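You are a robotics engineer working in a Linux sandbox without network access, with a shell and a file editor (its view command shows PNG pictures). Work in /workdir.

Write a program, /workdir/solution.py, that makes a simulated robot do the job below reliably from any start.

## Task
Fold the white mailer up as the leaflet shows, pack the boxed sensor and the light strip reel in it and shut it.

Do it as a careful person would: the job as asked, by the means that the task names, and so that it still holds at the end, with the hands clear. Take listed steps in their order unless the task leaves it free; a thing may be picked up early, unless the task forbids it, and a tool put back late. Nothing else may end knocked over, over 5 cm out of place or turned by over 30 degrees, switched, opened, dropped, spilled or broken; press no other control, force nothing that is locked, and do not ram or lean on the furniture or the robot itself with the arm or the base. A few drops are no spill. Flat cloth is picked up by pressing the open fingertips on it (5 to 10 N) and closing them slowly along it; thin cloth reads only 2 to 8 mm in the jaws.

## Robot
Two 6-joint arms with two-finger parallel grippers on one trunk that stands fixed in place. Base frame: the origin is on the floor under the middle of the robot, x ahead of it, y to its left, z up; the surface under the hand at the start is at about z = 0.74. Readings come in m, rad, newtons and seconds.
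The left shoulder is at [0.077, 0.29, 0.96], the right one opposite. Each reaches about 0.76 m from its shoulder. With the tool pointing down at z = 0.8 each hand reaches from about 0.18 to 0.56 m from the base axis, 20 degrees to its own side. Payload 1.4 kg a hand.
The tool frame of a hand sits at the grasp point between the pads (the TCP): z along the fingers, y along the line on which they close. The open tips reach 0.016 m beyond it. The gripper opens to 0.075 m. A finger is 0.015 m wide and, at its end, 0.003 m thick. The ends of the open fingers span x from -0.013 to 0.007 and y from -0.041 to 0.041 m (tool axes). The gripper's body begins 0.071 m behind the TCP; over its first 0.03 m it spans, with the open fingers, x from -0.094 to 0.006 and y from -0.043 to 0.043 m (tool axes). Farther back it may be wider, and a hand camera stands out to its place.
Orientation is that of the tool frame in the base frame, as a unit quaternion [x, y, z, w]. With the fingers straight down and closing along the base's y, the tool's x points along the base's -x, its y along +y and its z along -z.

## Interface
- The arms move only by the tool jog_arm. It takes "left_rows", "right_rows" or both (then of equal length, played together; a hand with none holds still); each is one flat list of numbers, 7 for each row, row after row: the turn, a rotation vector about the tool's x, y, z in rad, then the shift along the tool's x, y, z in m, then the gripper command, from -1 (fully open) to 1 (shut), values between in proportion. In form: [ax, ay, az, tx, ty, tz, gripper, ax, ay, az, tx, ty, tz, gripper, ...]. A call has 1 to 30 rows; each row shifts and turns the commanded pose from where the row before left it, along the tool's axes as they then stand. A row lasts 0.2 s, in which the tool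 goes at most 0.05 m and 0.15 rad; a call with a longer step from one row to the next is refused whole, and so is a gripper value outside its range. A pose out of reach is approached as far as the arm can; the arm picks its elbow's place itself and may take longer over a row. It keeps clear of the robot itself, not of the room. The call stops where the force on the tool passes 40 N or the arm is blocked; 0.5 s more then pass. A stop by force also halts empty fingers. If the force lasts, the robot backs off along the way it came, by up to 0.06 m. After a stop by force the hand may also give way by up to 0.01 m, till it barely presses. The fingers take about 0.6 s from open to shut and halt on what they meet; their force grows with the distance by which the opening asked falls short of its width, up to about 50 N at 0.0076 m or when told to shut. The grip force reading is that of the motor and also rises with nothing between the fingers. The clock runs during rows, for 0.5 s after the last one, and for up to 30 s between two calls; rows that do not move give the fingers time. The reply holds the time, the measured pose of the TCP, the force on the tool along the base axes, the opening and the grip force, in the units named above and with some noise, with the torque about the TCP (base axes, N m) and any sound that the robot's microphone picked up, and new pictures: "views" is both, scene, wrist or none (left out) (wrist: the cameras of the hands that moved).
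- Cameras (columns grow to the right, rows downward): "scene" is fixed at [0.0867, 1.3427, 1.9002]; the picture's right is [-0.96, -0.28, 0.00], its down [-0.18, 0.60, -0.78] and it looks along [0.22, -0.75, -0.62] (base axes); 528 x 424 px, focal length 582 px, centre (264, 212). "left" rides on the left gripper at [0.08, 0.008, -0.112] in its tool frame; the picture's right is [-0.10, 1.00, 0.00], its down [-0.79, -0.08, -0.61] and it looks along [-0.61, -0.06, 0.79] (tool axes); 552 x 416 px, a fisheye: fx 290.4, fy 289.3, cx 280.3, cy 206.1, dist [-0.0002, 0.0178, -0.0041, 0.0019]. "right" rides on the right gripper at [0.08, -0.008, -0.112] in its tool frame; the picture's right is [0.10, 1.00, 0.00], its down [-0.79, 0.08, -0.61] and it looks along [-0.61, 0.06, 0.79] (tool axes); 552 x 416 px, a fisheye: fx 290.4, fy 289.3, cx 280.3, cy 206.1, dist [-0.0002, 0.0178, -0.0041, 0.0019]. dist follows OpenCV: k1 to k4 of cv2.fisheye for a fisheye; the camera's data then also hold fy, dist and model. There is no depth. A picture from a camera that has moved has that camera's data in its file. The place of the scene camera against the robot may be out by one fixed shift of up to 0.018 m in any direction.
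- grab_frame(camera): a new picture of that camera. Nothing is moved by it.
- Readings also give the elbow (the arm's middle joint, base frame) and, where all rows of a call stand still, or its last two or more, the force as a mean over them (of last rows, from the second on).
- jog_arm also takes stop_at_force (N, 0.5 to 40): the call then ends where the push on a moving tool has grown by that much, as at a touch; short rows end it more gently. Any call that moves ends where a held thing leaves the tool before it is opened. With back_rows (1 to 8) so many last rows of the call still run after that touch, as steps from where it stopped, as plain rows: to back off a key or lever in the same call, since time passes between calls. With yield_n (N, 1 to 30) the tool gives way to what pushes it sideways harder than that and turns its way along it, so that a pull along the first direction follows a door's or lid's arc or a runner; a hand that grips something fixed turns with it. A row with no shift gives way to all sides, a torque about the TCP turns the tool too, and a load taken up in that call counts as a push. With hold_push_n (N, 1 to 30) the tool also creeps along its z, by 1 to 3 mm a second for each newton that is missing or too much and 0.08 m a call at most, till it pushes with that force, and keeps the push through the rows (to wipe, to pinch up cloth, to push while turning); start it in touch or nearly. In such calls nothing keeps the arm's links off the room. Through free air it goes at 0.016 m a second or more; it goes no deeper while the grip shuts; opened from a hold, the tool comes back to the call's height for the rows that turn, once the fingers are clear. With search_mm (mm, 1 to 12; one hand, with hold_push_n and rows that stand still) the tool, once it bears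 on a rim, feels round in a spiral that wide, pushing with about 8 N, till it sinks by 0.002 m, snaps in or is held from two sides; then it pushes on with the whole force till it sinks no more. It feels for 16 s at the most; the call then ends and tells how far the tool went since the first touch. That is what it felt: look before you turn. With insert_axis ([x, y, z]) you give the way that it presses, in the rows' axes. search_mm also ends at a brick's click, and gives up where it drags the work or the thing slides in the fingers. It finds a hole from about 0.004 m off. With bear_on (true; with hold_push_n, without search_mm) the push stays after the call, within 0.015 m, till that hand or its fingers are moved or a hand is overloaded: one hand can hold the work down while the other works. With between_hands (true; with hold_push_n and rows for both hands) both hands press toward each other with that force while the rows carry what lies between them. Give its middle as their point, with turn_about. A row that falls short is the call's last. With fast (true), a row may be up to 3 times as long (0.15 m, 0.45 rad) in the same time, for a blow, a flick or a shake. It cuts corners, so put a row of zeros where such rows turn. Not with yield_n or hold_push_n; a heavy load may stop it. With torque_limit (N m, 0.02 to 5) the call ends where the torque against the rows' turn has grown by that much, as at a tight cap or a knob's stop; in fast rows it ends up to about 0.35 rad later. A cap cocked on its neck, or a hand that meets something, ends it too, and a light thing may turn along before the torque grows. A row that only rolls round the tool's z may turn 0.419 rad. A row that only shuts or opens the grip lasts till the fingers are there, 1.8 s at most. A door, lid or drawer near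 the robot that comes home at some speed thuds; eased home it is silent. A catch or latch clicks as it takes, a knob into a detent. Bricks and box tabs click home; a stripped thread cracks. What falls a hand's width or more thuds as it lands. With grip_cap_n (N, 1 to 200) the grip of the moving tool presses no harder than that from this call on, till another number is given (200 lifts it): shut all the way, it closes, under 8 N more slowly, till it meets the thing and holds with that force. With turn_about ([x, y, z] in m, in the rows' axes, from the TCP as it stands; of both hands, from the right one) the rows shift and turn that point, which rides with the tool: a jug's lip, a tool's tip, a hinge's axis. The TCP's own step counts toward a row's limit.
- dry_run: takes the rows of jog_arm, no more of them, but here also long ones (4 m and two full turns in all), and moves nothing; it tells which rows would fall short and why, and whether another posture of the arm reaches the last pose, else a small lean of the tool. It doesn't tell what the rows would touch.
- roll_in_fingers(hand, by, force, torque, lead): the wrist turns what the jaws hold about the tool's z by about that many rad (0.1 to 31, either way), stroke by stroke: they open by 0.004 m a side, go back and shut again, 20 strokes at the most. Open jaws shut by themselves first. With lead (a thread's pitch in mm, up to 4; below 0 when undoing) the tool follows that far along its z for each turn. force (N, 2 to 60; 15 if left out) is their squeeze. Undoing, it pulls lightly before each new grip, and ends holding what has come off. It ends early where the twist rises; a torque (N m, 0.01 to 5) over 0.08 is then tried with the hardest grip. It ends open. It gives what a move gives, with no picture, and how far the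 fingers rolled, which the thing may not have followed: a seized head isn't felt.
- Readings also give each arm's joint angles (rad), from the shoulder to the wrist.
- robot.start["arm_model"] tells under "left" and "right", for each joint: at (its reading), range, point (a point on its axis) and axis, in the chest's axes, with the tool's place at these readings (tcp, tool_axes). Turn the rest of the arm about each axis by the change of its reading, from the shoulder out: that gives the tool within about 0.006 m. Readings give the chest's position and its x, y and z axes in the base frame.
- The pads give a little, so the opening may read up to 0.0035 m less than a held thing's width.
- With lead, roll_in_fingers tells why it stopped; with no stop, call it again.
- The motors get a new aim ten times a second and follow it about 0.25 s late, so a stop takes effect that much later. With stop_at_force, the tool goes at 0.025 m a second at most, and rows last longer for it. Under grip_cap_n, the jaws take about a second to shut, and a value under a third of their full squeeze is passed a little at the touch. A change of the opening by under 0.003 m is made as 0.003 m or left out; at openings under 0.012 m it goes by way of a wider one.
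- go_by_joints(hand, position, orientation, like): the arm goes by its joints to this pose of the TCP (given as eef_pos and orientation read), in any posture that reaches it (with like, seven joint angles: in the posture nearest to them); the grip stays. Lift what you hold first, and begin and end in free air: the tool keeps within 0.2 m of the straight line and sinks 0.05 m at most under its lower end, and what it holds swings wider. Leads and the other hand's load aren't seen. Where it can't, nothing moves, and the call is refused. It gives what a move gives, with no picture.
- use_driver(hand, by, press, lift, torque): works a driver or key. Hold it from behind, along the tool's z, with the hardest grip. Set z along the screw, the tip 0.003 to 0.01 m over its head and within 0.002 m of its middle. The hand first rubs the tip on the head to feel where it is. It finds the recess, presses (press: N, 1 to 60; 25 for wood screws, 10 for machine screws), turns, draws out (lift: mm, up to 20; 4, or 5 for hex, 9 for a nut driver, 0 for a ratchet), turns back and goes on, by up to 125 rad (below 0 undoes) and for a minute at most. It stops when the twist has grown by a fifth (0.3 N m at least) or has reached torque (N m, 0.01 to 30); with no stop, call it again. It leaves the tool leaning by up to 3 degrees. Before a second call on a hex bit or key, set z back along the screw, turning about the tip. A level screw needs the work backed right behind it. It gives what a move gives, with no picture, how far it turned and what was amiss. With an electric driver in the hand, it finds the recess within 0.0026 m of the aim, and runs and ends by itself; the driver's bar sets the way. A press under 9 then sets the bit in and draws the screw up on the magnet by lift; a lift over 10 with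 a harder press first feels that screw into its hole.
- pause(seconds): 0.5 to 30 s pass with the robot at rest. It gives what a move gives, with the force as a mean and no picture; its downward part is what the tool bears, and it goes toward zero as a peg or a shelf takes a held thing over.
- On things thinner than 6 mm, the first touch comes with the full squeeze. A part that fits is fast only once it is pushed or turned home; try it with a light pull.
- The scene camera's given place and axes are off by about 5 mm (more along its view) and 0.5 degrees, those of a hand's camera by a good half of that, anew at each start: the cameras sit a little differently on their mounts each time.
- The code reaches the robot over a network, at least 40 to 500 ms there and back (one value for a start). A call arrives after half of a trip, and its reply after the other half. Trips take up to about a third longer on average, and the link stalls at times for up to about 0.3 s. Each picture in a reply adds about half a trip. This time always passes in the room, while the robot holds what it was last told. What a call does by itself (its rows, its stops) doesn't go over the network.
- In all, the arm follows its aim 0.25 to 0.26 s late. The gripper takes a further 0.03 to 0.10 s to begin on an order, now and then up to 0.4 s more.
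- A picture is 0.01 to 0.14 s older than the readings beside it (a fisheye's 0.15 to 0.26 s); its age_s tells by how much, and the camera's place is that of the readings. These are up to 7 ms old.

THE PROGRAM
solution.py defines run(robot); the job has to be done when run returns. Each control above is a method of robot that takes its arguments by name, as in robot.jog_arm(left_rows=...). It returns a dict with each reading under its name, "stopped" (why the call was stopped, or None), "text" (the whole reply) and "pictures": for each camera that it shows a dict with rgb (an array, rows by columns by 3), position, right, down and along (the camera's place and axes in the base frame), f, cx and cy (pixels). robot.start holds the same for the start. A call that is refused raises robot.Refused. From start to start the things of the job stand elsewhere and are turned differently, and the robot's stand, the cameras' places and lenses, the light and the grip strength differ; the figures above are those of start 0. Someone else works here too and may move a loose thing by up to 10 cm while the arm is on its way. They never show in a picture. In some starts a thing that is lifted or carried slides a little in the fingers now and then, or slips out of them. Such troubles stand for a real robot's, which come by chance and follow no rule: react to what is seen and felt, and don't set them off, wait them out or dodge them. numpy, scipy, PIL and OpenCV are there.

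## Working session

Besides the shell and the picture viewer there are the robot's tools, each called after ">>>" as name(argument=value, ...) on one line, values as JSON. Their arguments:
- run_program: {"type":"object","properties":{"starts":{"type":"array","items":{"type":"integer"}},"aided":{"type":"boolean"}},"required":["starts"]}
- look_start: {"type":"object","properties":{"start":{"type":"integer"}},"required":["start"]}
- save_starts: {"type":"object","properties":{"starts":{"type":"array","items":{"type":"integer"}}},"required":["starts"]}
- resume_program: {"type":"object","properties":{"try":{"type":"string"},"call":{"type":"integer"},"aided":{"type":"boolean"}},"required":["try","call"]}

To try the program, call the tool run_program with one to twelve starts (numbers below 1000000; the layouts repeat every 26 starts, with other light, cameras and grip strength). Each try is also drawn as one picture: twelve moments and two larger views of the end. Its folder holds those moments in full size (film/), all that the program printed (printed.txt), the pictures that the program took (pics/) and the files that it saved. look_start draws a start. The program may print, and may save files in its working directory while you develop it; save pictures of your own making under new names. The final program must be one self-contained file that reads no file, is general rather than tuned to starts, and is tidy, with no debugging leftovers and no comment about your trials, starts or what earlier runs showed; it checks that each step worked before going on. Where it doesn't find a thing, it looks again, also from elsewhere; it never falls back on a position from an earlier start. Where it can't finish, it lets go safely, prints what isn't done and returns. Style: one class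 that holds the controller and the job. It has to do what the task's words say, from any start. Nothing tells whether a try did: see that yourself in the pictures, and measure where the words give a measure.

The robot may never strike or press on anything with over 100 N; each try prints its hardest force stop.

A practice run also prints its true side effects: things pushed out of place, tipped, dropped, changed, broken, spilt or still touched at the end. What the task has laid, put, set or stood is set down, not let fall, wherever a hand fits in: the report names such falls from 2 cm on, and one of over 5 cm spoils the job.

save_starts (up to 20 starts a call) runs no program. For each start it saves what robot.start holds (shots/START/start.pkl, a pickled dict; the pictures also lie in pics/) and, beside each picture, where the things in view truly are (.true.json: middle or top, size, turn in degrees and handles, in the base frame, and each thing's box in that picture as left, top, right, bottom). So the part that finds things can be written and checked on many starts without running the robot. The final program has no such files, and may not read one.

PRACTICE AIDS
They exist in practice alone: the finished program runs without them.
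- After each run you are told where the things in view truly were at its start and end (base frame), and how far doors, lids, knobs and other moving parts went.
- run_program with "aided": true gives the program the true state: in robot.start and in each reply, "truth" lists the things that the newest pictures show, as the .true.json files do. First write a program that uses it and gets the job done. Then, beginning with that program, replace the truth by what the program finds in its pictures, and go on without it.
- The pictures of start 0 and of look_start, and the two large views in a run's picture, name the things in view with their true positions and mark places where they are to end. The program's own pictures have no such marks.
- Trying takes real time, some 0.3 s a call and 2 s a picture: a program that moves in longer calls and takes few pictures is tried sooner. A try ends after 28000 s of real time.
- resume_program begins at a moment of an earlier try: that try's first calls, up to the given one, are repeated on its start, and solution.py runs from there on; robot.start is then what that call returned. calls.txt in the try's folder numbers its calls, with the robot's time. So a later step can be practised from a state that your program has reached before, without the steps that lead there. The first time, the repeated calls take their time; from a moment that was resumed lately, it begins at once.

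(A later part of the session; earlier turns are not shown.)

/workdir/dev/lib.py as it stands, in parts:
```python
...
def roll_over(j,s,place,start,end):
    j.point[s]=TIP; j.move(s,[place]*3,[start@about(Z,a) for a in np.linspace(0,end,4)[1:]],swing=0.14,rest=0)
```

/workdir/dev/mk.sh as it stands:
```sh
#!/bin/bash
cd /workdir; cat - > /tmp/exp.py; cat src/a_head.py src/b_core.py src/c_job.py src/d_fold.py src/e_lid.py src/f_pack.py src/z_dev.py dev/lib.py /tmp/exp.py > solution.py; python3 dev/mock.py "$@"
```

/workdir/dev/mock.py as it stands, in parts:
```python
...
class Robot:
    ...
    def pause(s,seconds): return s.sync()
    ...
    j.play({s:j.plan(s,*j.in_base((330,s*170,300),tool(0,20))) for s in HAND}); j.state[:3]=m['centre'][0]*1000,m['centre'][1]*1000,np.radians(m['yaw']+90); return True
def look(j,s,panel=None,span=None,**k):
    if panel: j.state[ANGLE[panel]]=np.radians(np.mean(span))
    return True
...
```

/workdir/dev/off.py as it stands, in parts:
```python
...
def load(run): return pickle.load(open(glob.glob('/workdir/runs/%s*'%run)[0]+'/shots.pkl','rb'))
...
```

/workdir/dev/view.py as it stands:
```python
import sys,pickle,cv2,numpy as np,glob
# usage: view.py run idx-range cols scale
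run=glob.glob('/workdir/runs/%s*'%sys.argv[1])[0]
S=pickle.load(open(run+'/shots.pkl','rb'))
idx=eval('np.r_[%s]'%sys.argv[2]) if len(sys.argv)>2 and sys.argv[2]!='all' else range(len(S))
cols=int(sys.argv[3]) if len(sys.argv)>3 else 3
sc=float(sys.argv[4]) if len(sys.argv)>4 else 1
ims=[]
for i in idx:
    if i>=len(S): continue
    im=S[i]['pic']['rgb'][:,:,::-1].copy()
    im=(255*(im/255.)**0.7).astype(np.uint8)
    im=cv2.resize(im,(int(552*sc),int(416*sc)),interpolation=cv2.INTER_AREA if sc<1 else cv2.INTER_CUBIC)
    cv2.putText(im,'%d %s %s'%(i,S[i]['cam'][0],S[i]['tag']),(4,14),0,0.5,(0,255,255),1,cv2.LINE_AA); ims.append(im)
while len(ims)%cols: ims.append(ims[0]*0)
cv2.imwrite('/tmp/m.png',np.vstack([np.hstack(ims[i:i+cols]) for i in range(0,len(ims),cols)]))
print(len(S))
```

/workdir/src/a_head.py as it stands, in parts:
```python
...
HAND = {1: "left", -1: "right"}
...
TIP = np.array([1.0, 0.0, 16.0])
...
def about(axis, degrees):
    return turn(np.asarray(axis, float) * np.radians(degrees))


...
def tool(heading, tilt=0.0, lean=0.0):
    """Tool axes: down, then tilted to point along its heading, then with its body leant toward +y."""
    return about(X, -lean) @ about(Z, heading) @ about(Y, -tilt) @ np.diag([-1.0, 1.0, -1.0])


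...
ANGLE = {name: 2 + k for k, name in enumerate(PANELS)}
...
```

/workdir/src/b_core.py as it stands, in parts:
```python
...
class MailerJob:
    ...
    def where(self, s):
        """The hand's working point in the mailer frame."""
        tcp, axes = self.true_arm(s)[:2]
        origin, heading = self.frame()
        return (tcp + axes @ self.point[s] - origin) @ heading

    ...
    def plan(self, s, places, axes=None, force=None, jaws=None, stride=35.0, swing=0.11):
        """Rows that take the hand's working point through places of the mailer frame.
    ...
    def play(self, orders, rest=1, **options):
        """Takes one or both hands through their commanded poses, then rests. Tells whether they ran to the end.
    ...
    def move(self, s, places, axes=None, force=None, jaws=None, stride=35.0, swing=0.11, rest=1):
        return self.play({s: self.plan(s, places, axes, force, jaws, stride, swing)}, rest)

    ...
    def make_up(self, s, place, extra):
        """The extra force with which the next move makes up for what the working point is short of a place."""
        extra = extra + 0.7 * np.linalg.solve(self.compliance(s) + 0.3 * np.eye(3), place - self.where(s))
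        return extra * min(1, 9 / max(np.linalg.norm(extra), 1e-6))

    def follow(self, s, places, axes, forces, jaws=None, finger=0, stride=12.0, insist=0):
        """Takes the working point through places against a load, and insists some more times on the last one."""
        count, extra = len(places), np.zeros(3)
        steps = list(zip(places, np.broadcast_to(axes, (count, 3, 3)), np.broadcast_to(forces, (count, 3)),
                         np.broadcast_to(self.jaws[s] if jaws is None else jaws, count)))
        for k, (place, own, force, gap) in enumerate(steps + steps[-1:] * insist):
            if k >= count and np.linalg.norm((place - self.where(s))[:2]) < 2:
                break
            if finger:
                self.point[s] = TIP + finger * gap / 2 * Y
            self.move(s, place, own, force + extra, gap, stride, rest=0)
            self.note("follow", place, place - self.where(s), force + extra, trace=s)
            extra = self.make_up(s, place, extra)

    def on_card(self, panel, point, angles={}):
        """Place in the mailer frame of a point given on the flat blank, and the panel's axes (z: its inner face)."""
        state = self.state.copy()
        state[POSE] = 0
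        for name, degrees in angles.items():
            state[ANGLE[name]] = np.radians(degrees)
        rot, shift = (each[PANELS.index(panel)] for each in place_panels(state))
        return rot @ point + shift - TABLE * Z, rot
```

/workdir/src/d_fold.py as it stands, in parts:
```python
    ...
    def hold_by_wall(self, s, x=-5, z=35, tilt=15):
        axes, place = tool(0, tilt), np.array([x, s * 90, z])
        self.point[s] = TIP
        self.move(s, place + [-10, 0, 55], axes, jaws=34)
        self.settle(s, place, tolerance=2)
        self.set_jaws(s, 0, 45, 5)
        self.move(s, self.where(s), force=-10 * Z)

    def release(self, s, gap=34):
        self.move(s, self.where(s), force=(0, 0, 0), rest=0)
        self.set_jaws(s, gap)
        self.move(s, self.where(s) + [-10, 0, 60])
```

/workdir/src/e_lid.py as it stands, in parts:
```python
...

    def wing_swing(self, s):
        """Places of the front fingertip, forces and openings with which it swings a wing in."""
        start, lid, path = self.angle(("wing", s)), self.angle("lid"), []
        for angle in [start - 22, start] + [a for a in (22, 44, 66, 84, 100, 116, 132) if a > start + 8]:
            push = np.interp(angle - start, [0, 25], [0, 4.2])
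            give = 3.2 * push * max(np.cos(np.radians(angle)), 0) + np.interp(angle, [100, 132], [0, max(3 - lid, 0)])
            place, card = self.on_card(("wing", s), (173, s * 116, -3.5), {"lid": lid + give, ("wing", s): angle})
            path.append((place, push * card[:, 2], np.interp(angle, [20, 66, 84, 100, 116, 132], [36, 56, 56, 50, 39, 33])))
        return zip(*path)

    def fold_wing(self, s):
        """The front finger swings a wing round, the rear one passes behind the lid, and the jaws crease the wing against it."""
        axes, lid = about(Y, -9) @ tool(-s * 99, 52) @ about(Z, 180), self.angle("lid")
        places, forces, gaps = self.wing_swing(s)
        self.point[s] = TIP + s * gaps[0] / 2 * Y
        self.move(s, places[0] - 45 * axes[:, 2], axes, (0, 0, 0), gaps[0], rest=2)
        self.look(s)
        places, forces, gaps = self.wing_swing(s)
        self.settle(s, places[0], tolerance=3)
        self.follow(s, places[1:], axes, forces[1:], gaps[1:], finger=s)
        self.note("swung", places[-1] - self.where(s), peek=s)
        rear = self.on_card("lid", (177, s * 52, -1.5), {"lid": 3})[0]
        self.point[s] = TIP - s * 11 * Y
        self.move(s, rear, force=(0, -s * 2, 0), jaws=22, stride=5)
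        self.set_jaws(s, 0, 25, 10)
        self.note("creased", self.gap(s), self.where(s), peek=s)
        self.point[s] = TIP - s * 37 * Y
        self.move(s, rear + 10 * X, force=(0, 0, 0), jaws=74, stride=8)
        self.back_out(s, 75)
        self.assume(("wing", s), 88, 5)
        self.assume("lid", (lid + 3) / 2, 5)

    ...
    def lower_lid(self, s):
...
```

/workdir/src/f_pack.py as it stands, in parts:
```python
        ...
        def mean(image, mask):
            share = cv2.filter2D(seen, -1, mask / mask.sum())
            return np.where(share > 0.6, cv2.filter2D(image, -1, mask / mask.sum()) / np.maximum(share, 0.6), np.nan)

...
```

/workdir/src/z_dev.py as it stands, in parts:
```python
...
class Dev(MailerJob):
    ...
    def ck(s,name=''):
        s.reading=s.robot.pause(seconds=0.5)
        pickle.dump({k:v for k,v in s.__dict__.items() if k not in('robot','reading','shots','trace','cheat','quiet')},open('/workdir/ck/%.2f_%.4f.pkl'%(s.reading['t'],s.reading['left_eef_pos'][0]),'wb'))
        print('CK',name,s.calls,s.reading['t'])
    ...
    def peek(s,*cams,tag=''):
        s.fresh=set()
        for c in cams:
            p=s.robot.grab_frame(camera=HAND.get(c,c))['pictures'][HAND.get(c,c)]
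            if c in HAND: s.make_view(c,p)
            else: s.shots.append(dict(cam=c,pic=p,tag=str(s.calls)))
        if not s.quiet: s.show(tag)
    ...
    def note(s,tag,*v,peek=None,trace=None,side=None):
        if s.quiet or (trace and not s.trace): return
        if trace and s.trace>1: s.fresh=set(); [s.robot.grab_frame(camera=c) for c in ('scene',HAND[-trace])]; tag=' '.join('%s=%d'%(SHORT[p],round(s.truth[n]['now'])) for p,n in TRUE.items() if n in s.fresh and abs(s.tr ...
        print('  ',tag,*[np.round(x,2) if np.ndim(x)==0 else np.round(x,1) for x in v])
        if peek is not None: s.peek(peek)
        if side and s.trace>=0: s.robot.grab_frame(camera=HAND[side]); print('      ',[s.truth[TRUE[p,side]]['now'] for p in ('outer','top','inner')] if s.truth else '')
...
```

```bash
cd /workdir; ls runs/078_start11 runs/078_start11/film; cat runs/078_start11/printed.txt | head -80; cat /tmp/exp.py; ls -la --time-style=full-iso runs | tail -15
```

```text
runs/078_start11:
calls.txt
film
film.png
pics
printed.txt
shots.pkl
solution.py

runs/078_start11/film:
00_717s.png
01_754s.png
02_819s.png
03_821s.png
04_822s.png
05_824s.png
06_826s.png
07_828s.png
08_830s.png
09_831s.png
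10_834s.png
11_850s.png
  #0 look F=89(89) B=91(91) LID=-3(-3) TUCK=60(61) Lfe=90(90) Lo=90(90) Lt=93(93) Li=86(86) Lw=96(96) Ro=90(90) Rt=84(85) | 409 -11 -6.1 d [-3.9 -3. ] -0.9 
  #1 LOOKFAIL F=89 B=91 LID=-4 TUCK=60 Lfe=90 Lo=90 Lt=93 Li=88 Lw=96 Ro=90 Rt=84 | 409 -11 -6.1 d [-4.9 -3. ] -0.9 
   again False [408.9 -11. ] -6.1
   swung [-16.4   2.1  -9.7]
  #3  F=89 B=91 LID=12 TUCK=60 Lfe=90 Lo=90 Lt=93 Lw=98 Ro=90 Rt=84 Ri=96 Rw=20 | 409 -11 -6.1 d [-4.9 -1. ] -0.9 
   creased 0.0 [ 62.1 -47.5 128. ]
  #4  F=89 B=91 LID=6 TUCK=60 Lfe=90 Lo=90 Lt=93 Lw=96 Ro=90 Rt=84 Ri=96 Rw=20 | 409 -11 -6.1 d [-5.9 -1. ] -1.9 
  #5 LOOKFAIL F=89 B=91 LID=2 TUCK=60 Lfe=90 Lo=90 Lt=94 Lw=96 Ro=90 Rt=84 Ri=96 Rw=20 | 409 -11 -6.1 d [-13.9  -8. ] -3.9 
   again False [408.9 -11. ] -6.1
CK w2 661 805.0
  #7 look F=89(90) B=91(91) LID=2(3) TUCK=60(60) Lo=90(90) Lt=93(94) Lw=96(96) Rfe=90(90) Ro=90(89) Rt=84(84) Ri=96(96) Rw=20(21) | 401 -17 -8.0 d [-2.8 -2.5] -0.0 
  #8 look F=89(90) LID=2(2) TUCK=60(60) Lfe=90(90) Lo=90(90) Lt=93(93) Li=86(87) Lw=96(96) Rfe=90(90) Ro=90(89) Rt=84(84) Ri=96(96) Rw=20(20) | 401 -15 -8.4 d [-3.4 -4.3] 0.4 
CK ready 669 815.7
   LID=6 TUCK=67 [  4.9  15.  190. ] [-0.1 -3.5 -1. ] [-0.1  0.  -0.4]
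   LID=7 TUCK=83 [  1.9  15.  176.5] [ 1.3 -2.3 -0.7] [ 0.  -0.6 -2.3]
   LID=7 TUCK=106 [  3.3  15.  162.7] [-1.1 -3.   1. ] [ 1.2 -1.  -4. ]
   TUCK=118 [  9.   15.  150.1] [-12.9   1.4  -1.2] [ 2.7 -1.3 -4.4]
   LID=21 TUCK=116 [  4.7  15.  145.8] [0.4 1.  4.8] [-1.1 -1.  -4.2]
   LID=24 TUCK=115 [ -8.6  15.  135.8] [-5.9  1.4 -2.5] [-0.6 -0.5 -3. ]
   LID=29 TUCK=115 Rw=16 [-20.   15.  123.6] [-2.5  2.  -6.2] [-0.4 -0.4 -3. ]
   LID=37 TUCK=117 Rt=90 Ri=90 Rw=11 [-30.5  15.  106.6] [-4.5  2.8 -8.8] [ 0.4 -0.7 -3.8]
   LID=47 TUCK=117 Rt=92 Ri=87 Rw=4 [-37.4  15.   87.8] [-3.2  2.7 -9.7] [ 1.4 -1.1 -5.1]
   LID=63 TUCK=115 Rt=95 Ri=86 [-39.9  15.   71.3] [-0.   2.9 -4.6] [ 2.9 -2.  -7. ]
   LID=71 TUCK=114 Rt=95 Ri=86 [-40.   15.   59.6] [ 0.5  1.6 -1.2] [ 4.  -2.4 -8. ]
   lowered 44.5
  #9  F=89 B=91 LID=71 TUCK=114 Lfe=90 Lo=90 Lt=93 Lw=95 Rfe=90 Ro=90 Rt=95 Ri=86 | 401 -15 -8.4 d [ 7.6 -8.3] 5.4 
   pushed [ 6.5 -3.   4.1]
  #10  F=89 B=91 LID=72 TUCK=102 Lo=90 Lt=93 Lw=95 Rfe=90 Ro=90 Rt=95 Ri=86 Rw=-14 | 401 -15 -8.4 d [-14.4   0.7] 4.4 
   pushed [ 2.2 -3.3  3.9]
  #11  F=89 B=91 LID=78 TUCK=99 Lo=90 Lt=93 Lw=95 Rfe=90 Ro=90 Rt=95 Ri=86 Rw=-19 | 401 -15 -8.4 d [-15.4   0.7] 4.4 
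   pushed [ 0.4 -3.2  3.4]
  #12  F=89 B=91 LID=88 TUCK=92 Lo=90 Lt=93 Li=86 Lw=95 Rfe=90 Rt=95 Ri=86 Rw=-25 | 401 -15 -8.4 d [-15.4   0.7] 4.4 
   pushed [ 0.6 -3.7 -0.4]
  #13  F=89 B=91 LID=89 TUCK=91 Lo=90 Lt=93 Li=86 Lw=95 Rfe=90 Rt=95 Ri=86 Rw=-26 | 401 -15 -8.4 d [-15.4   0.7] 4.4 
   pressed [ 5.2 -8.4  6.7]
  #14  F=89 B=91 LID=89 TUCK=91 Lo=90 Lt=93 Li=86 Lw=95 Rfe=90 Rt=95 Ri=85 Rw=-26 | 401 -15 -8.4 d [-15.4   0.7] 4.4 
  #15 look F=89(90) B=91(91) LID=88(86) TUCK=92(90) Lo=90(90) Lt=93(93) Li=86(86) Lw=95(96) Ro=90(89) Rt=95(84) Rw=-26(21) | 387 -10 -3.6 d [-0.8 -4. ] -0.4 
  #16 look F=89(90) B=91(92) LID=88(87) TUCK=92(91) Lo=90(90) Lt=93(93) Li=86(86) Lw=95(95) Ro=90(89) Rt=95(95) Rw=-26(-26) | 385 -10 -3.6 d [ 1. -4.] -0.4 
  #17  F=89 B=91 LID=88 TUCK=92 Lo=90 Lt=93 Li=86 Lw=95 Ro=90 Rt=95 Rw=-26 | 385 -10 -3.6 d [ 1. -4.] -0.4 
def exp(j):
    j.release(-1); j.point={1:TIP,-1:TIP}
    j.move(-1,[(-60,-200,170),(40,-210,190)],tool(80,50)); roll_over(j,-1,(60,-200,180),tool(80,50),180)
    j.move(1,(0,230,180)); j.move(1,[(0,230,180)]*3,[tool(-90,45)@about(Z,-130),tool(-80,40)@about(Z,-60),tool(-45,40)],swing=0.14,rest=0)
    j.move(1,(-40,100,115),tool(0,45),jaws=34); j.look(1)
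    j.hold_by_wall(1,-22,44,45); j.fold_wing(-1); j.look(-1); j.ck('w2')
    j.release(1); j.point={1:TIP,-1:TIP}; j.move(-1,(0,-230,160)); j.move(1,[(-40,190,190),(0,150,230)],tool(-80,30),jaws=70); j.look(1); j.look(-1); j.ck('ready')
    j.trace=2; j.lower_lid(1); j.look(1); j.look(-1); j.robot.pause(seconds=5); j.peek(-1)
drwxr-xr-x  4 agent agent 4096 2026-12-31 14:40:36.268652460 +0000 064_start11
drwxr-xr-x  4 agent agent 4096 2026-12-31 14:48:33.248669893 +0000 065_start11
drwxr-xr-x  4 agent agent 4096 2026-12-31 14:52:48.332679217 +0000 066_start11
drwxr-xr-x  4 agent agent 4096 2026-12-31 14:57:54.088690392 +0000 067_start11
drwxr-xr-x  4 agent agent 4096 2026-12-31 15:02:06.160699605 +0000 068_start11
drwxr-xr-x  4 agent agent 4096 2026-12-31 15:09:10.508715114 +0000 069_start11
drwxr-xr-x  4 agent agent 4096 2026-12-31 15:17:11.948732711 +0000 070_start11
drwxr-xr-x  4 agent agent 4096 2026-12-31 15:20:40.960740350 +0000 071_start11
drwxr-xr-x  4 agent agent 4096 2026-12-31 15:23:50.604747281 +0000 072_start11
drwxr-xr-x  4 agent agent 4096 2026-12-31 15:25:59.636751997 +0000 073_start11
drwxr-xr-x  4 agent agent 4096 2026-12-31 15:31:06.692763220 +0000 074_start11
drwxr-xr-x  4 agent agent 4096 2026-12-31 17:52:50.917074042 +0000 075_start11
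drwxr-xr-x  4 agent agent 4096 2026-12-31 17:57:46.857084859 +0000 076_start11
drwxr-xr-x  4 agent agent 4096 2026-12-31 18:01:27.861092936 +0000 077_start11
drwxr-xr-x  4 agent agent 4096 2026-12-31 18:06:22.397103701 +0000 078_start11
```

View /workdir/start0/pics/000_scene.png

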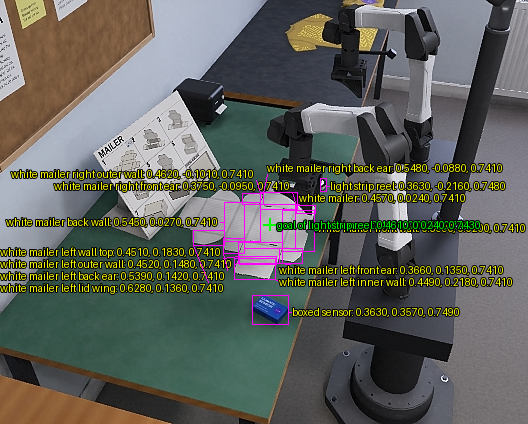

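```bash
cd /workdir; grep -n "insist" src/*.py dev/lib.py; python3 - <<'E'
import re
p='src/b_core.py'; t=open(p).read()
a=t.index('    def follow('); b=t.index('    def on_card(')
t=t[:a]+'''    def follow(self, s, places, axes, forces, jaws=None, finger=0, stride=12.0, within=np.inf):
        """Takes the working point, or one fingertip, through places against a load. Tries up to thrice to get within reach of each."""
        count, extra = len(places), np.zeros(3)
        for place, own, force, gap in zip(places, np.broadcast_to(axes, (count, 3, 3)), np.broadcast_to(forces, (count, 3)),
                                          np.broadcast_to(self.jaws[s] if jaws is None else jaws, count)):
            if finger:
                self.point[s] = TIP + finger * gap / 2 * Y
            for _ in range(3):
                self.move(s, place, own, force + extra, gap, stride, rest=0)
                self.note("follow", place, place - self.where(s), force + extra, trace=s)
                extra = self.make_up(s, place, extra)
                if np.linalg.norm((place - self.where(s))[:2]) < within:
                    break

'''+t[b:]
open(p,'w').write(t)
p='src/e_lid.py'; t=open(p).read()
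a=t.index('    def wing_swing('); b=t.index('    def fold_wing(')
t=t[:a]+'''    def wing_swing(self, s):
        """Places of the front fingertip, forces and openings with which it swings a wing in."""
        start, lid, path = self.angle(("wing", s)), self.angle("lid"), []
        for angle in [start - 22, start] + [a for a in (20, 36, 52, 68, 84, 100, 116, 132) if a > start + 8]:
            push, radius = np.interp(angle - start, [0, 25], [0, 3.8]), np.interp(angle, [20, 52, 84, 116], [39, 40, 37, 34])
            give = 3.2 * push * max(np.cos(np.radians(angle)), 0) + np.interp(angle, [100, 132], [0, max(3 - lid, 0)])
            place, card = self.on_card(("wing", s), (173, s * (82 + radius), -3.5), {"lid": lid + give, ("wing", s): angle})
            path.append((place, push * card[:, 2], np.interp(angle, [20, 66, 84, 100, 116, 132], [36, 58, 58, 50, 39, 33])))
        return zip(*path)

'''+t[b:]
t=t.replace("forces[1:], gaps[1:], finger=s)\n        self.note(\"swung\"","forces[1:], gaps[1:], finger=s, within=3.5)\n        self.note(\"swung\"")
open(p,'w').write(t)
p='dev/mock.py'; t=open(p).read()
t=t.replace('''def look(j,s,panel=None,span=None,**k):
    if panel: j.state[ANGLE[panel]]=np.radians(np.mean(span))''','''def look(j,s,spans={},**k):
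    for panel,span in spans.items(): j.state[ANGLE[panel]]=np.radians(np.mean(span))''')
open(p,'w').write(t)
E
dev/mk.sh ck746.9 <<'E'
def exp(j):
    j.cheat=False; j.touched=True
    j.release(-1); j.point={1:TIP,-1:TIP}
    j.move(-1,[(-60,-200,170),(40,-210,190)],tool(80,50)); roll_over(j,-1,(60,-200,180),tool(80,50),180)
    j.move(1,(0,230,180)); j.move(1,[(0,230,180)]*3,[tool(-90,45)@about(Z,-130),tool(-80,40)@about(Z,-60),tool(-45,40)],swing=0.14,rest=0)
    j.move(1,(-40,100,115),tool(0,45),jaws=34); j.look(1)
    j.hold_by_wall(1,-22,44,45); j.ck('held'); j.trace=2; j.fold_wing(-1); j.look(-1); j.ck('w2'); j.trace=0
    j.release(1); j.point={1:TIP,-1:TIP}; j.move(-1,(0,-230,160)); j.move(1,[(-40,190,190),(0,150,230)],tool(-80,30),jaws=70); j.look(1); j.look(-1); j.ck('ready')
E
```

```text
src/b_core.py:428:    def follow(self, s, places, axes, forces, jaws=None, finger=0, stride=12.0, insist=0):
src/b_core.py:429:        """Takes the working point through places against a load, and insists some more times on the last one."""
src/b_core.py:433:        for k, (place, own, force, gap) in enumerate(steps + steps[-1:] * insist):
3:release r Rfe=3 Ro=1 Rt=1 Ri=1
7:hold_by_wall l Lt=2 Li=4 Lo=4
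7:fold_wing r Rw=1 LID=0
7:fold_wing/back_out r Rw=4
8:release l Lt=2 Li=4
mock t=57
```

>>> resume_program(try="077_start11", call=620, aided=true)

```text
start 11: the program ran to its end; ended at 825 s after 90 calls; force stops 0; side effects: none; picture: runs/079_start11/film.png
truly, at the start (base frame, m): white mailer middle [0.413, 0.002, 0.741], turned -74.0 degrees; boxed sensor middle [0.352, 0.436, 0.749], turned -175.0 degrees; white mailer inside top [0.417, 0.003, 0.743], turned -74.0 degrees; light strip reel middle [0.461, -0.386, 0.748], turned -156.0 degrees; white mailer right front ear middle [0.36, -0.132, 0.741], turned to -0.0 degrees (shut 90.0, open 0.0); white mailer right outer wall middle [0.447, -0.118, 0.741], turned to -0.0 degrees (shut 90.0, open 0.0); white mailer right wall top middle [0.456, -0.152, 0.741], turned to 0.0 degrees (shut 90.0, open 0.0); white mailer right inner wall middle [0.465, -0.185, 0.741], turned to 0.0 degrees (shut 90.0, open 0.0); white mailer left inner wall middle [0.361, 0.189, 0.741], turned to 0.0 degrees (shut 90.0, open 0.0); white mailer left wall top middle [0.37, 0.156, 0.741], turned to 0.0 degrees (shut 90.0, open 0.0); white mailer front wall middle [0.329, -0.021, 0.741], turned to 0.0 degrees (shut 90.0, open 0.0); white mailer left outer wall middle [0.379, 0.123, 0.741], turned to -0.0 degrees (shut 90.0, open 0.0); white mailer left front ear middle [0.299, 0.09, 0.741], turned to -0.0 degrees (shut 90.0, open 0.0); white mailer left back ear middle [0.466, 0.136, 0.741], turned to 0.0 degrees (shut 90.0, open 0.0); white mailer right back ear middle [0.527, -0.085, 0.741], turned to 0.0 degrees (shut 90.0, open 0.0); white mailer back wall middle [0.498, 0.026, 0.741], turned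 to -0.0 degrees (shut 90.0, open 0.0)
truly, at the end (base frame, m): white mailer middle [0.406, -0.016, 0.741], turned -96.0 degrees; boxed sensor middle [0.407, 0.028, 0.752], turned 173.0 degrees; white mailer inside top [0.41, -0.017, 0.743], turned -96.0 degrees; light strip reel middle [0.404, -0.053, 0.751], turned -162.0 degrees; white mailer left lid wing middle [0.447, 0.059, 0.86], turned to 96.0 degrees (shut 90.0, open 0.0); white mailer right lid wing middle [0.43, -0.099, 0.86], turned to 96.2 degrees (shut 90.0, open 0.0); white mailer tuck flap middle [0.437, -0.02, 0.928], turned to 60.3 degrees (shut 90.0, open 0.0); white mailer right wall top middle [0.396, -0.106, 0.805], turned to 83.8 degrees (shut 90.0, open 0.0); white mailer left wall top middle [0.416, 0.074, 0.804], turned to 92.4 degrees (shut 90.0, open 0.0); white mailer right outer wall middle [0.395, -0.109, 0.773], turned to 89.6 degrees (shut 90.0, open 0.0); white mailer right inner wall middle [0.396, -0.102, 0.774], turned to 95.5 degrees (shut 90.0, open 0.0); white mailer right front ear middle [0.364, -0.102, 0.772], turned to 89.5 degrees (shut 90.0, open 0.0); white mailer lid middle [0.461, -0.022, 0.859], turned to -0.5 degrees (shut 90.0, open 0.0); white mailer left outer wall middle [0.416, 0.077, 0.773], turned to 89.6 degrees (shut 90.0, open 0.0); white mailer left inner wall middle [0.415, 0.07, 0.773], turned to 86.9 degrees (shut 90.0, open 0.0); white mailer left front ear middle [0.384, 0.077, 0.772], turned to 89.5 degrees (shut 90.0, open 0.0)
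truly, parts that move: white mailer right front ear turns from 90 (shut) to 0 (open) degrees: -0 at the start, -0 to 89.6 on the way, 89.5 at the end; white mailer right outer wall turns from 90 (shut) to 0 (open) degrees: -0 at the start, -0 to 90.1 on the way, 89.6 at the end; white mailer right wall top turns from 90 (shut) to 0 (open) degrees: 0 at the start, 0 to 84.9 on the way, 83.8 at the end; white mailer right inner wall turns from 90 (shut) to 0 (open) degrees: 0 at the start, 0 to 95.6 on the way, 95.5 at the end; white mailer left inner wall turns from 90 (shut) to 0 (open) degrees: 0 at the start, 0 to 87 on the way, 86.9 at the end; white mailer left wall top turns from 90 (shut) to 0 (open) degrees: 0 at the start, 0 to 93.6 on the way, 92.4 at the end; white mailer front wall turns from 90 (shut) to 0 (open) degrees: 0 at the start, 0 to 89.4 on the way, 89.4 at the end; white mailer left outer wall turns from 90 (shut) to 0 (open) degrees: -0 at the start, -0 to 90.4 on the way, 89.6 at the end
  #0 look F=89(88) B=91(91) LID=-3(-3) TUCK=60(61) Lfe=90(90) Lo=90(89) Lt=93(93) Li=86(86) Lw=96(96) Ro=90(91) Rt=84(84) | 410 -11 -6.2 d [-4.8 -2.9] -0.8 
CK held 638 780.1
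  #1 look F=89(89) B=91(91) LID=-4(-3) TUCK=60(61) Lfe=90(90) Lo=90(90) Lt=93(93) Li=87(86) Lw=96(96) Ro=90(89) Rt=84(84) | 408 -10 -6.9 d [-4.2 -6.1] -0.1 
   Rw=4 [  61.7 -121.   117.8] [-0.   1.3  1.3] [0. 0. 0.]
   LID=6 Rw=22 [  39.  -119.8  116.3] [3.4 2.1 1.9] [-2.9  1.4 -0.3]
   LID=6 Rw=22 [  39.  -119.8  116.3] [3.5 1.9 2. ] [-2.3  2.1 -0.3]
   LID=6 Rw=23 [  39.  -119.8  116.3] [3.3 1.8 1.9] [-1.7  2.8 -0.3]
   LID=6 Rw=39 [  28.4 -116.   114.8] [ 1.7 -0.7  0.6] [-1.3  4.6 -0.4]
   LID=6 Rw=52 [  21.6 -109.4  115. ] [-2.9 -2.8 -2.7] [-0.4  5.1 -0.1]
   LID=6 Rw=53 [  21.6 -109.4  115. ] [-2.6 -2.7 -2.7] [-0.9  4.2 -0.1]
   LID=6 Rw=53 [  21.6 -109.4  115. ] [-2.4 -2.7 -2.5] [-1.3  3.3 -0.2]
   LID=6 Rw=68 [ 19.2 -99.7 116.5] [-0.1  0.3 -2.1] [-0.9  2.9 -0. ]
   Rw=90 [ 20.1 -89.3 118.5] [-3.1  1.6 -1.5] [ 0.2  3.6 -0.4]
   Rw=110 [ 22.2 -79.3 119.3] [ 0.3 -0.8  0.7] [ 0.9  4.1 -0.7]
   Rw=124 [ 23.  -70.2 117.6] [-3.5 -2.  -1.1] [ 1.9  3.5 -0.5]
   Rw=123 [ 23.  -70.2 117.6] [-3.6 -2.5 -0.9] [ 1.4  2.6 -0.3]
   Rw=123 [ 23.  -70.2 117.6] [-3.6 -2.3 -0.8] [ 0.7  1.6 -0. ]
   Rw=129 [ 24.8 -61.9 116.1] [-4.3  4.1 -2.4] [1.  0.  0.4]
   Rw=132 [ 24.8 -61.9 116.1] [-3.8  1.5 -1.4] [ 0.7  1.6 -0.3]
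   Rw=132 [ 24.8 -61.9 116.1] [-3.5  1.  -1. ] [ 0.3  2.1 -0.6]
   swung [-3.5  1.  -1. ]
  #2  F=89 LID=-4 TUCK=60 Lfe=90 Lo=90 Lt=94 Li=87 Lw=96 Ro=90 Rt=84 Ri=96 Rw=132 | 408 -10 -6.9 d [-5.2 -6.1] -1.1 
   creased 6.7 [ 57.5 -49.1 122.2]
  #3  F=89 B=90 LID=7 TUCK=60 Lfe=90 Lo=90 Lt=94 Lw=96 Ro=90 Rt=84 Ri=96 Rw=172 | 408 -10 -6.9 d [-2.2 -6.1] 0.9 
  #4 look F=89(89) B=90(91) TUCK=60(61) Lfe=90(90) Lo=90(90) Lt=94(93) Li=87(86) Lw=96(96) Ro=90(89) Rt=84(84) Ri=96(96) Rw=96(96) | 404 -10 -6.0 d [ 2.1 -6.2] 0.0 
CK w2 702 814.3
  #5 look F=89(90) TUCK=60(60) Lfe=90(90) Lo=90(88) Lt=92(93) Li=87(86) Lw=96(96) Rfe=90(90) Ro=90(89) Rt=84(83) Ri=96(96) Rw=96(96) | 410 -16 -6.3 d [-3.6  0.4] 0.3 
  #6 look F=89(90) TUCK=60(60) Lfe=90(90) Lo=90(89) Lt=92(93) Li=87(86) Lw=96(96) Rfe=90(90) Ro=90(90) Rt=84(83) Ri=96(96) Rw=96(97) | 410 -13 -6.4 d [-3.7 -2.6] 0.4 
CK ready 710 825.4
```

```bash
cd /workdir; dev/mk.sh ck825.4 <<'E'
def exp(j):
    j.cheat=False
    j.trace=2; j.lower_lid(1); j.look(1); j.look(-1); j.robot.pause(seconds=5); j.peek(-1)
    j.point={1:TIP,-1:TIP}; j.play({s:j.plan(s,(-60,s*150,170),tool(-s*25,15),jaws=75) for s in HAND},rest=2); j.look(1); j.look(-1); j.ck('shut')
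E
```

```text
3:lower_lid l TUCK=1 LID=4 Lw=2
3:lower_lid/let_go l Lw=2 TUCK=1
mock t=27
```

>>> resume_program(try="079_start11", call=710, aided=true)

```text
start 11: the program ran to its end; ended at 866 s after 54 calls; force stops 0; side effects: none; picture: runs/080_start11/film.png
truly, at the start (base frame, m): white mailer middle [0.413, 0.002, 0.741], turned -74.0 degrees; boxed sensor middle [0.352, 0.436, 0.749], turned -175.0 degrees; white mailer inside top [0.417, 0.003, 0.743], turned -74.0 degrees; light strip reel middle [0.461, -0.386, 0.748], turned -156.0 degrees; white mailer right front ear middle [0.36, -0.132, 0.741], turned to -0.0 degrees (shut 90.0, open 0.0); white mailer right outer wall middle [0.447, -0.118, 0.741], turned to -0.0 degrees (shut 90.0, open 0.0); white mailer right wall top middle [0.456, -0.152, 0.741], turned to 0.0 degrees (shut 90.0, open 0.0); white mailer right inner wall middle [0.465, -0.185, 0.741], turned to 0.0 degrees (shut 90.0, open 0.0); white mailer left inner wall middle [0.361, 0.189, 0.741], turned to 0.0 degrees (shut 90.0, open 0.0); white mailer left wall top middle [0.37, 0.156, 0.741], turned to 0.0 degrees (shut 90.0, open 0.0); white mailer front wall middle [0.329, -0.021, 0.741], turned to 0.0 degrees (shut 90.0, open 0.0); white mailer left outer wall middle [0.379, 0.123, 0.741], turned to -0.0 degrees (shut 90.0, open 0.0); white mailer left front ear middle [0.299, 0.09, 0.741], turned to -0.0 degrees (shut 90.0, open 0.0); white mailer left back ear middle [0.466, 0.136, 0.741], turned to 0.0 degrees (shut 90.0, open 0.0); white mailer right back ear middle [0.527, -0.085, 0.741], turned to 0.0 degrees (shut 90.0, open 0.0); white mailer back wall middle [0.498, 0.026, 0.741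], turned to -0.0 degrees (shut 90.0, open 0.0)
truly, at the end (base frame, m): white mailer right wall top middle [0.374, -0.098, 0.805], turned to 83.7 degrees (shut 90.0, open 0.0); white mailer left wall top middle [0.386, 0.082, 0.804], turned to 92.4 degrees (shut 90.0, open 0.0); white mailer right outer wall middle [0.374, -0.101, 0.773], turned to 89.6 degrees (shut 90.0, open 0.0); white mailer right lid wing middle [0.376, -0.088, 0.779], turned to 95.4 degrees (shut 90.0, open 0.0); white mailer right inner wall middle [0.374, -0.094, 0.774], turned to 95.6 degrees (shut 90.0, open 0.0); white mailer left outer wall middle [0.387, 0.085, 0.773], turned to 89.6 degrees (shut 90.0, open 0.0); white mailer left lid wing middle [0.387, 0.072, 0.779], turned to 95.3 degrees (shut 90.0, open 0.0); white mailer left inner wall middle [0.386, 0.078, 0.773], turned to 86.9 degrees (shut 90.0, open 0.0); white mailer lid middle [0.38, -0.008, 0.802], turned to 91.2 degrees (shut 90.0, open 0.0); white mailer front wall middle [0.323, -0.004, 0.773], turned to 89.2 degrees (shut 90.0, open 0.0); white mailer tuck flap middle [0.326, -0.004, 0.772], turned to 88.4 degrees (shut 90.0, open 0.0)
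truly, parts that move: white mailer right front ear turns from 90 (shut) to 0 (open) degrees: -0 at the start, -0 to 89.6 on the way, 89.5 at the end; white mailer right outer wall turns from 90 (shut) to 0 (open) degrees: -0 at the start, -0 to 90.1 on the way, 89.6 at the end; white mailer right wall top turns from 90 (shut) to 0 (open) degrees: 0 at the start, 0 to 84.9 on the way, 83.7 at the end; white mailer right inner wall turns from 90 (shut) to 0 (open) degrees: 0 at the start, 0 to 95.6 on the way, 95.6 at the end; white mailer left inner wall turns from 90 (shut) to 0 (open) degrees: 0 at the start, 0 to 87 on the way, 86.9 at the end; white mailer left wall top turns from 90 (shut) to 0 (open) degrees: 0 at the start, 0 to 93.6 on the way, 92.4 at the end; white mailer front wall turns from 90 (shut) to 0 (open) degrees: 0 at the start, 0 to 89.5 on the way, 89.2 at the end; white mailer left outer wall turns from 90 (shut) to 0 (open) degrees: -0 at the start, -0 to 90.4 on the way, 89.6 at the end
   LID=3 TUCK=67 [ 11.5  15.  192.6] [ 1.5 -2.4 -1.5] [-0.2  0.  -0.4]
   LID=4 TUCK=85 [  7.8  15.  179.2] [ 2.6 -1.6 -0.1] [ 0.  -0.4 -2.4]
   LID=4 TUCK=106 [  8.5  15.  165.3] [ 1.2 -1.7  0.2] [ 1.3 -0.7 -3.9]
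   TUCK=128 [ 13.5  15.  152.4] [-11.3  -1.9   0.4] [ 3.  -0.9 -4.5]
   LID=9 TUCK=129 [  4.9  15.  145.9] [-1.  -1.4  1.3] [-0.5 -1.  -4.2]
   LID=14 TUCK=128 [ -8.4  15.  135.9] [-5.1 -1.1 -1.6] [ 0.  -1.1 -3.9]
   LID=22 TUCK=126 [-19.8  15.  123.7] [-5.  -1.5 -4.9] [ 0.3 -1.3 -4. ]
   LID=33 TUCK=130 [-30.3  15.  106.7] [-4.7  0.3 -3.5] [ 0.9 -1.9 -4.6]
   LID=42 TUCK=132 [-37.2  15.   87.9] [-5.7  1.3 -5.9] [ 1.3 -2.1 -4.5]
   LID=52 TUCK=134 [-39.8  15.   71.5] [-6.2  1.9 -5.7] [ 1.6 -2.4 -4.8]
   LID=63 TUCK=130 [-39.9  15.   59.8] [-2.6  2.2 -4. ] [ 1.4 -2.4 -4.7]
   lowered 46.3
  #0  F=90 B=91 LID=63 TUCK=130 Lo=90 Lt=92 Lw=95 Rfe=90 Ro=90 Rt=84 Ri=96 Rw=95 | 410 -13 -6.4 d [-4.7 -3.6] 0.4 
   pushed [ 5.8 -2.1  4.3]
  #1  F=88 B=91 LID=71 TUCK=103 Lo=90 Lt=92 Lw=95 Rfe=90 Ro=90 Rt=84 Ri=96 Rw=95 | 410 -13 -6.4 d [-19.7   1.4] 1.4 
   pushed [-0.9 -3.7  3.7]
  #2  F=89 B=91 LID=75 TUCK=101 Lo=90 Lt=92 Lw=95 Rfe=90 Ro=90 Rt=84 Ri=96 Rw=95 | 410 -13 -6.4 d [-25.7   4.4] 2.4 
   pushed [ 0.8 -4.5  3.9]
  #3  F=89 B=91 LID=88 TUCK=91 Lo=90 Lt=92 Lw=95 Rfe=90 Ro=90 Rt=84 Ri=96 Rw=95 | 410 -13 -6.4 d [-29.7   5.4] 2.4 
   pushed [ 1.4 -4.8  1.9]
  #4  F=89 B=91 LID=91 TUCK=88 Lo=90 Lt=92 Li=87 Lw=95 Rfe=90 Rt=84 Ri=96 Rw=95 | 410 -13 -6.4 d [-29.7   5.4] 2.4 
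   pressed [ 5.6 -8.5  7. ]
  #5  F=89 B=91 LID=91 TUCK=88 Lo=90 Lt=92 Li=87 Lw=95 Rfe=90 Rt=84 Ri=96 Rw=95 | 410 -13 -6.4 d [-29.7   5.4] 2.4 
  #6 look F=89(90) B=91(90) LID=91(86) TUCK=88(90) Lo=90(89) Lt=92(93) Li=87(86) Lw=95(96) Ro=90(90) Rt=84(83) Ri=96(96) Rw=95(97) | 378 -6 -3.4 d [ 1.9 -2.2] -0.6 
  #7 look F=89(90) B=91(91) LID=91(86) TUCK=88(89) Lo=90(89) Lt=92(93) Li=87(86) Lw=95(96) Ro=90(91) Rt=84(83) Ri=96(96) Rw=95(97) | 382 -4 -3.4 d [-1.5 -3.9] -0.6 
  #8  F=89 B=91 LID=91 TUCK=88 Lo=90 Lt=92 Li=87 Lw=95 Ro=90 Rt=84 Ri=96 Rw=95 | 382 -4 -3.4 d [-1.5 -3.9] -0.6 
  #9 look F=89(89) B=91(92) LID=91(85) TUCK=88(87) Lo=90(89) Lt=92(93) Li=87(86) Lw=95(96) Ro=90(91) Rt=84(82) Ri=96(96) Rw=95(97) | 383 -4 -3.5 d [-2.6 -3.5] -0.5 
  #10 look F=89(89) LID=91(85) TUCK=88(87) Lo=90(90) Lt=92(93) Li=87(86) Lw=95(96) Ro=90(91) Rt=84(82) Ri=96(96) Rw=95(97) | 383 -4 -3.6 d [-3.2 -3.7] -0.4 
CK shut 764 866.2
```

```bash
cd /workdir; python3 dev/view.py 080 0,6,7,9,10,8 3 1
```

```text
11
```

View /tmp/m.png

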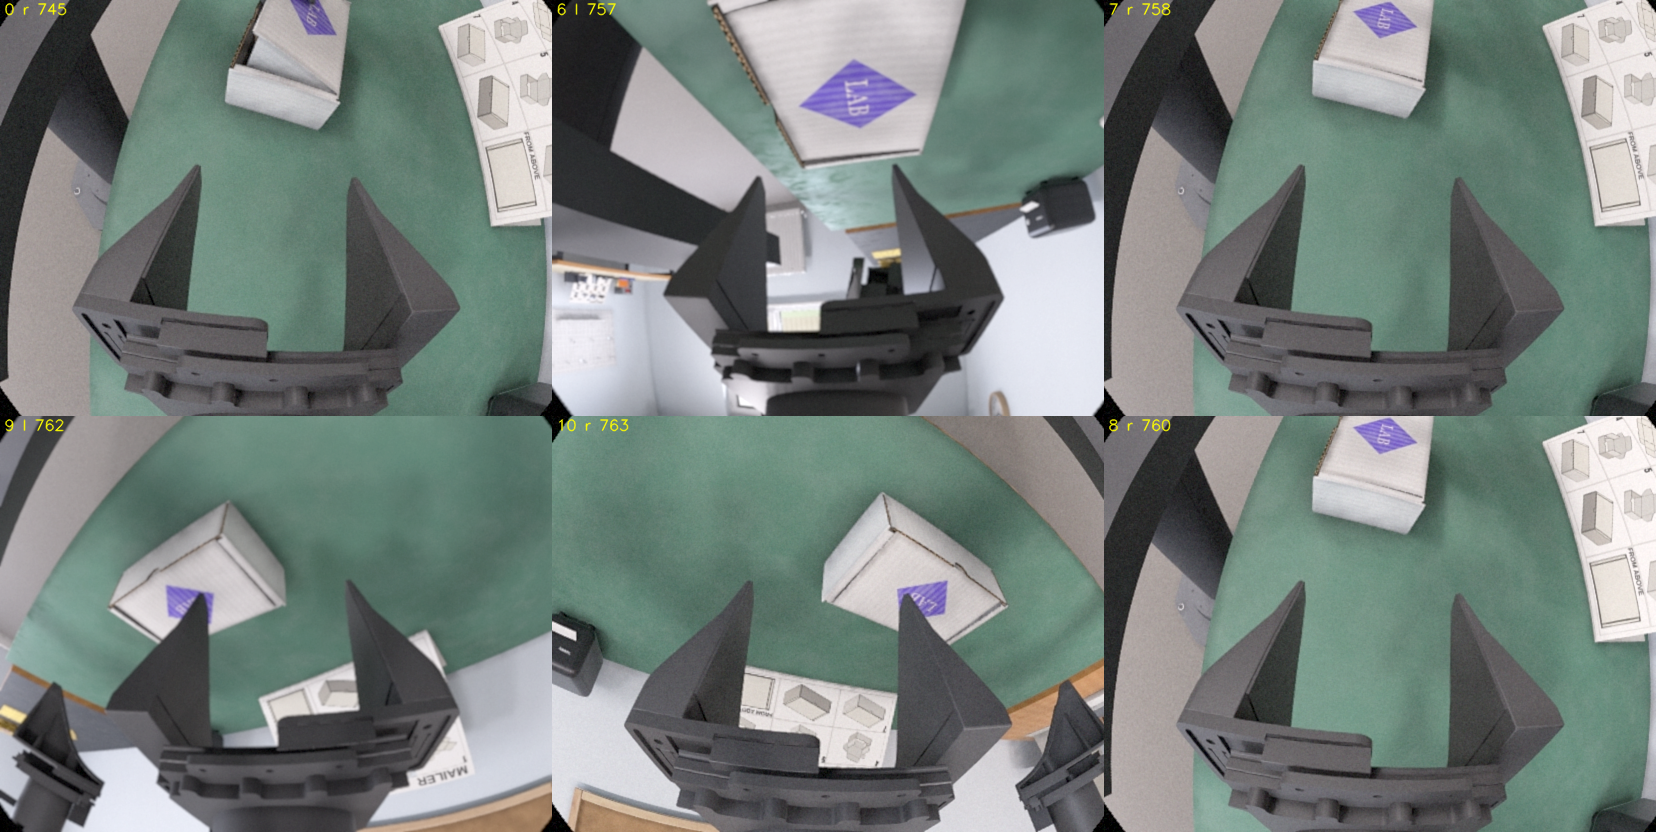

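```bash
cd /workdir; cat dev/layouts.py dev/titems.py; python3 dev/layouts.py 2>&1 | head -40; python3 -c "
import json;d=json.load(open('/workdir/shots/3/pics/000_scene.true.json'));print(d.keys());print([t['name'] for t in d['things']])"
```

```text
import pickle,json,cv2,numpy as np,sys
sys.path.insert(0,'dev')
exec(open('dev/kin.py').read()+open('dev/cam.py').read()+open('dev/flat.py').read())
ims=[]
for n in range(26):
    s=pickle.load(open('shots/%d/start.pkl'%n,'rb')); tr={}
    for c in ('scene','left','right'):
        for t in json.load(open('shots/%d/pics/000_%s.true.json'%(n,c)))['things']: tr[t['name']]=t
    res=0.005
    im=ortho(s['pictures']['scene'],np.array([1.05,0.6,0.74]),np.array([0,-1.,0]),np.array([-1.,0,0]),(0,1.2),(0,0.95),res).copy()
    px=lambda p:(int((0.6-p[1])/res),int((1.05-p[0])/res))
    m=tr['white mailer']; a=np.radians(m['yaw']+90); M=np.array([[np.cos(a),-np.sin(a)],[np.sin(a),np.cos(a)]])
    O=np.r_[HALF,HALF[::-1]*[1,-1]]@M.T+m['centre'][:2]
    cv2.polylines(im,[np.array([px(p) for p in O])],True,(255,0,0),1)
    for k,c in (('boxed sensor',(0,200,255)),('light strip reel',(255,255,0))):
        if k in tr: cv2.circle(im,px(tr[k]['centre']),6,c,1)
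    cv2.drawMarker(im,px((0.42,0)),(255,0,255),0,8); cv2.putText(im,str(n),(2,12),0,0.5,(255,255,0),1)
    ims.append(im[:,:,::-1])
    print(n,m['centre'][:2],m['yaw']+90,tr.get('boxed sensor',{}).get('centre'),tr.get('light strip reel',{}).get('centre'))
while len(ims)%6: ims.append(ims[0]*0)
cv2.imwrite('/tmp/m.png',np.vstack([np.hstack(ims[i:i+6]) for i in range(0,len(ims),6)]))
import json,pickle,time,numpy as np,warnings
exec(''.join(open('/workdir/src/%s.py'%n).read() for n in('a_head','b_core','c_job','d_fold','e_lid','f_pack')))
np.set_printoptions(precision=2,suppress=True,linewidth=200)
class R: pass
for st in range(26):
    r=R(); r.start=pickle.load(open('/workdir/shots/%d/start.pkl'%st,'rb')); j=MailerJob(r); T={}
    for c in('scene','left','right'):
        for t in json.load(open('/workdir/shots/%d/pics/000_%s.true.json'%(st,c)))['things']: T[t['name']]=t
    V=[j.make_view(s,r.start['pictures'][HAND[s]]) for s in HAND]; out='%2d e%3.0f'%(st,j.find_table_edge(V)); t0=time.time()
    for n,k in(('sensor','boxed sensor'),('reel','light strip reel')):
        for v in V:
            f=j.spot(n,v); p=np.array(T[k]['centre'][:2])*1000
            out+=' | '+('%4.0f %4.0f %3.0f %.2f'%(*(f[0][:2]-p),(np.degrees(f[0][2])-T[k]['yaw']+90)%180-90 if n=='sensor' else 0,f[1]) if f else '-'.center(18))
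    print(out,'%.1f'%(time.time()-t0))
0 [0.457, 0.024] 2.0 [0.363, 0.357, 0.749] [0.363, -0.216, 0.748]
1 [0.456, 0.085] -7.0 [0.395, 0.417, 0.749] [0.539, -0.174, 0.748]
2 [0.456, 0.116] -47.0 [0.46, 0.468, 0.749] [0.37, -0.217, 0.748]
3 [0.401, -0.038] 11.0 [0.419, 0.33, 0.749] [0.519, -0.44, 0.748]
4 [0.518, 0.034] 225.0 [0.489, 0.388, 0.749] [0.567, -0.333, 0.748]
5 [0.467, 0.018] -50.0 [0.532, 0.317, 0.749] [0.424, -0.33, 0.748]
6 [0.462, -0.036] -24.0 [0.568, 0.343, 0.749] [0.471, -0.476, 0.748]
7 [0.469, 0.042] 29.0 [0.465, 0.333, 0.749] [0.523, -0.264, 0.748]
8 [0.467, 0.103] -69.0 [0.414, 0.385, 0.749] [0.306, -0.225, 0.748]
9 [0.406, 0.011] 22.0 [0.343, 0.439, 0.749] [0.33, -0.237, 0.748]
10 [0.336, -0.157] 24.0 [0.484, 0.18, 0.749] [0.245, -0.411, 0.748]
11 [0.413, 0.002] 16.0 [0.352, 0.436, 0.749] [0.461, -0.386, 0.748]
12 [0.428, -0.003] -37.0 [0.432, 0.296, 0.749] [0.419, -0.33, 0.748]
13 [0.484, -0.093] -12.0 [0.55, 0.281, 0.749] [0.523, -0.411, 0.748]
14 [0.396, 0.051] -41.0 [0.324, 0.305, 0.749] [0.36, -0.313, 0.748]
15 [0.47, 0.102] 19.0 [0.68, 0.415, 0.749] [0.435, -0.23, 0.748]
16 [0.419, -0.039] 30.0 [0.337, 0.268, 0.749] [0.392, -0.277, 0.748]
17 [0.432, 0.024] -27.0 [0.303, 0.343, 0.749] [0.49, -0.305, 0.748]
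18 [0.32, -0.019] -26.0 [0.322, 0.382, 0.749] [0.247, -0.312, 0.748]
19 [0.441, -0.13] 11.0 [0.486, 0.329, 0.749] [0.357, -0.43, 0.748]
20 [0.334, -0.013] 5.0 [0.4, 0.355, 0.749] [0.322, -0.364, 0.748]
21 [0.38, 0.116] -33.0 [0.357, 0.393, 0.749] [0.326, -0.184, 0.748]
22 [0.475, 0.057] -52.0 [0.542, 0.495, 0.749] [0.432, -0.324, 0.748]
23 [0.397, 0.14] -11.0 [0.361, 0.411, 0.749] [0.4, -0.319, 0.748]
24 [0.341, 0.179] -72.0 [0.253, 0.402, 0.749] [0.263, -0.265, 0.748]
25 [0.327, 0.073] 12.0 [0.403, 0.407, 0.749] [0.484, -0.231, 0.748]
dict_keys(['time_s', 'things'])
['white mailer', 'boxed sensor', 'white mailer inside', 'light strip reel', 'white mailer left front ear', 'white mailer left wall top', 'white mailer left outer wall', 'white mailer left inner wall', 'white mailer left back ear', 'white mailer front wall', 'white mailer right front ear', 'white mailer back wall', 'white mailer right outer wall', 'white mailer right wall top', 'white mailer right inner wall', 'white mailer left lid wing']
```

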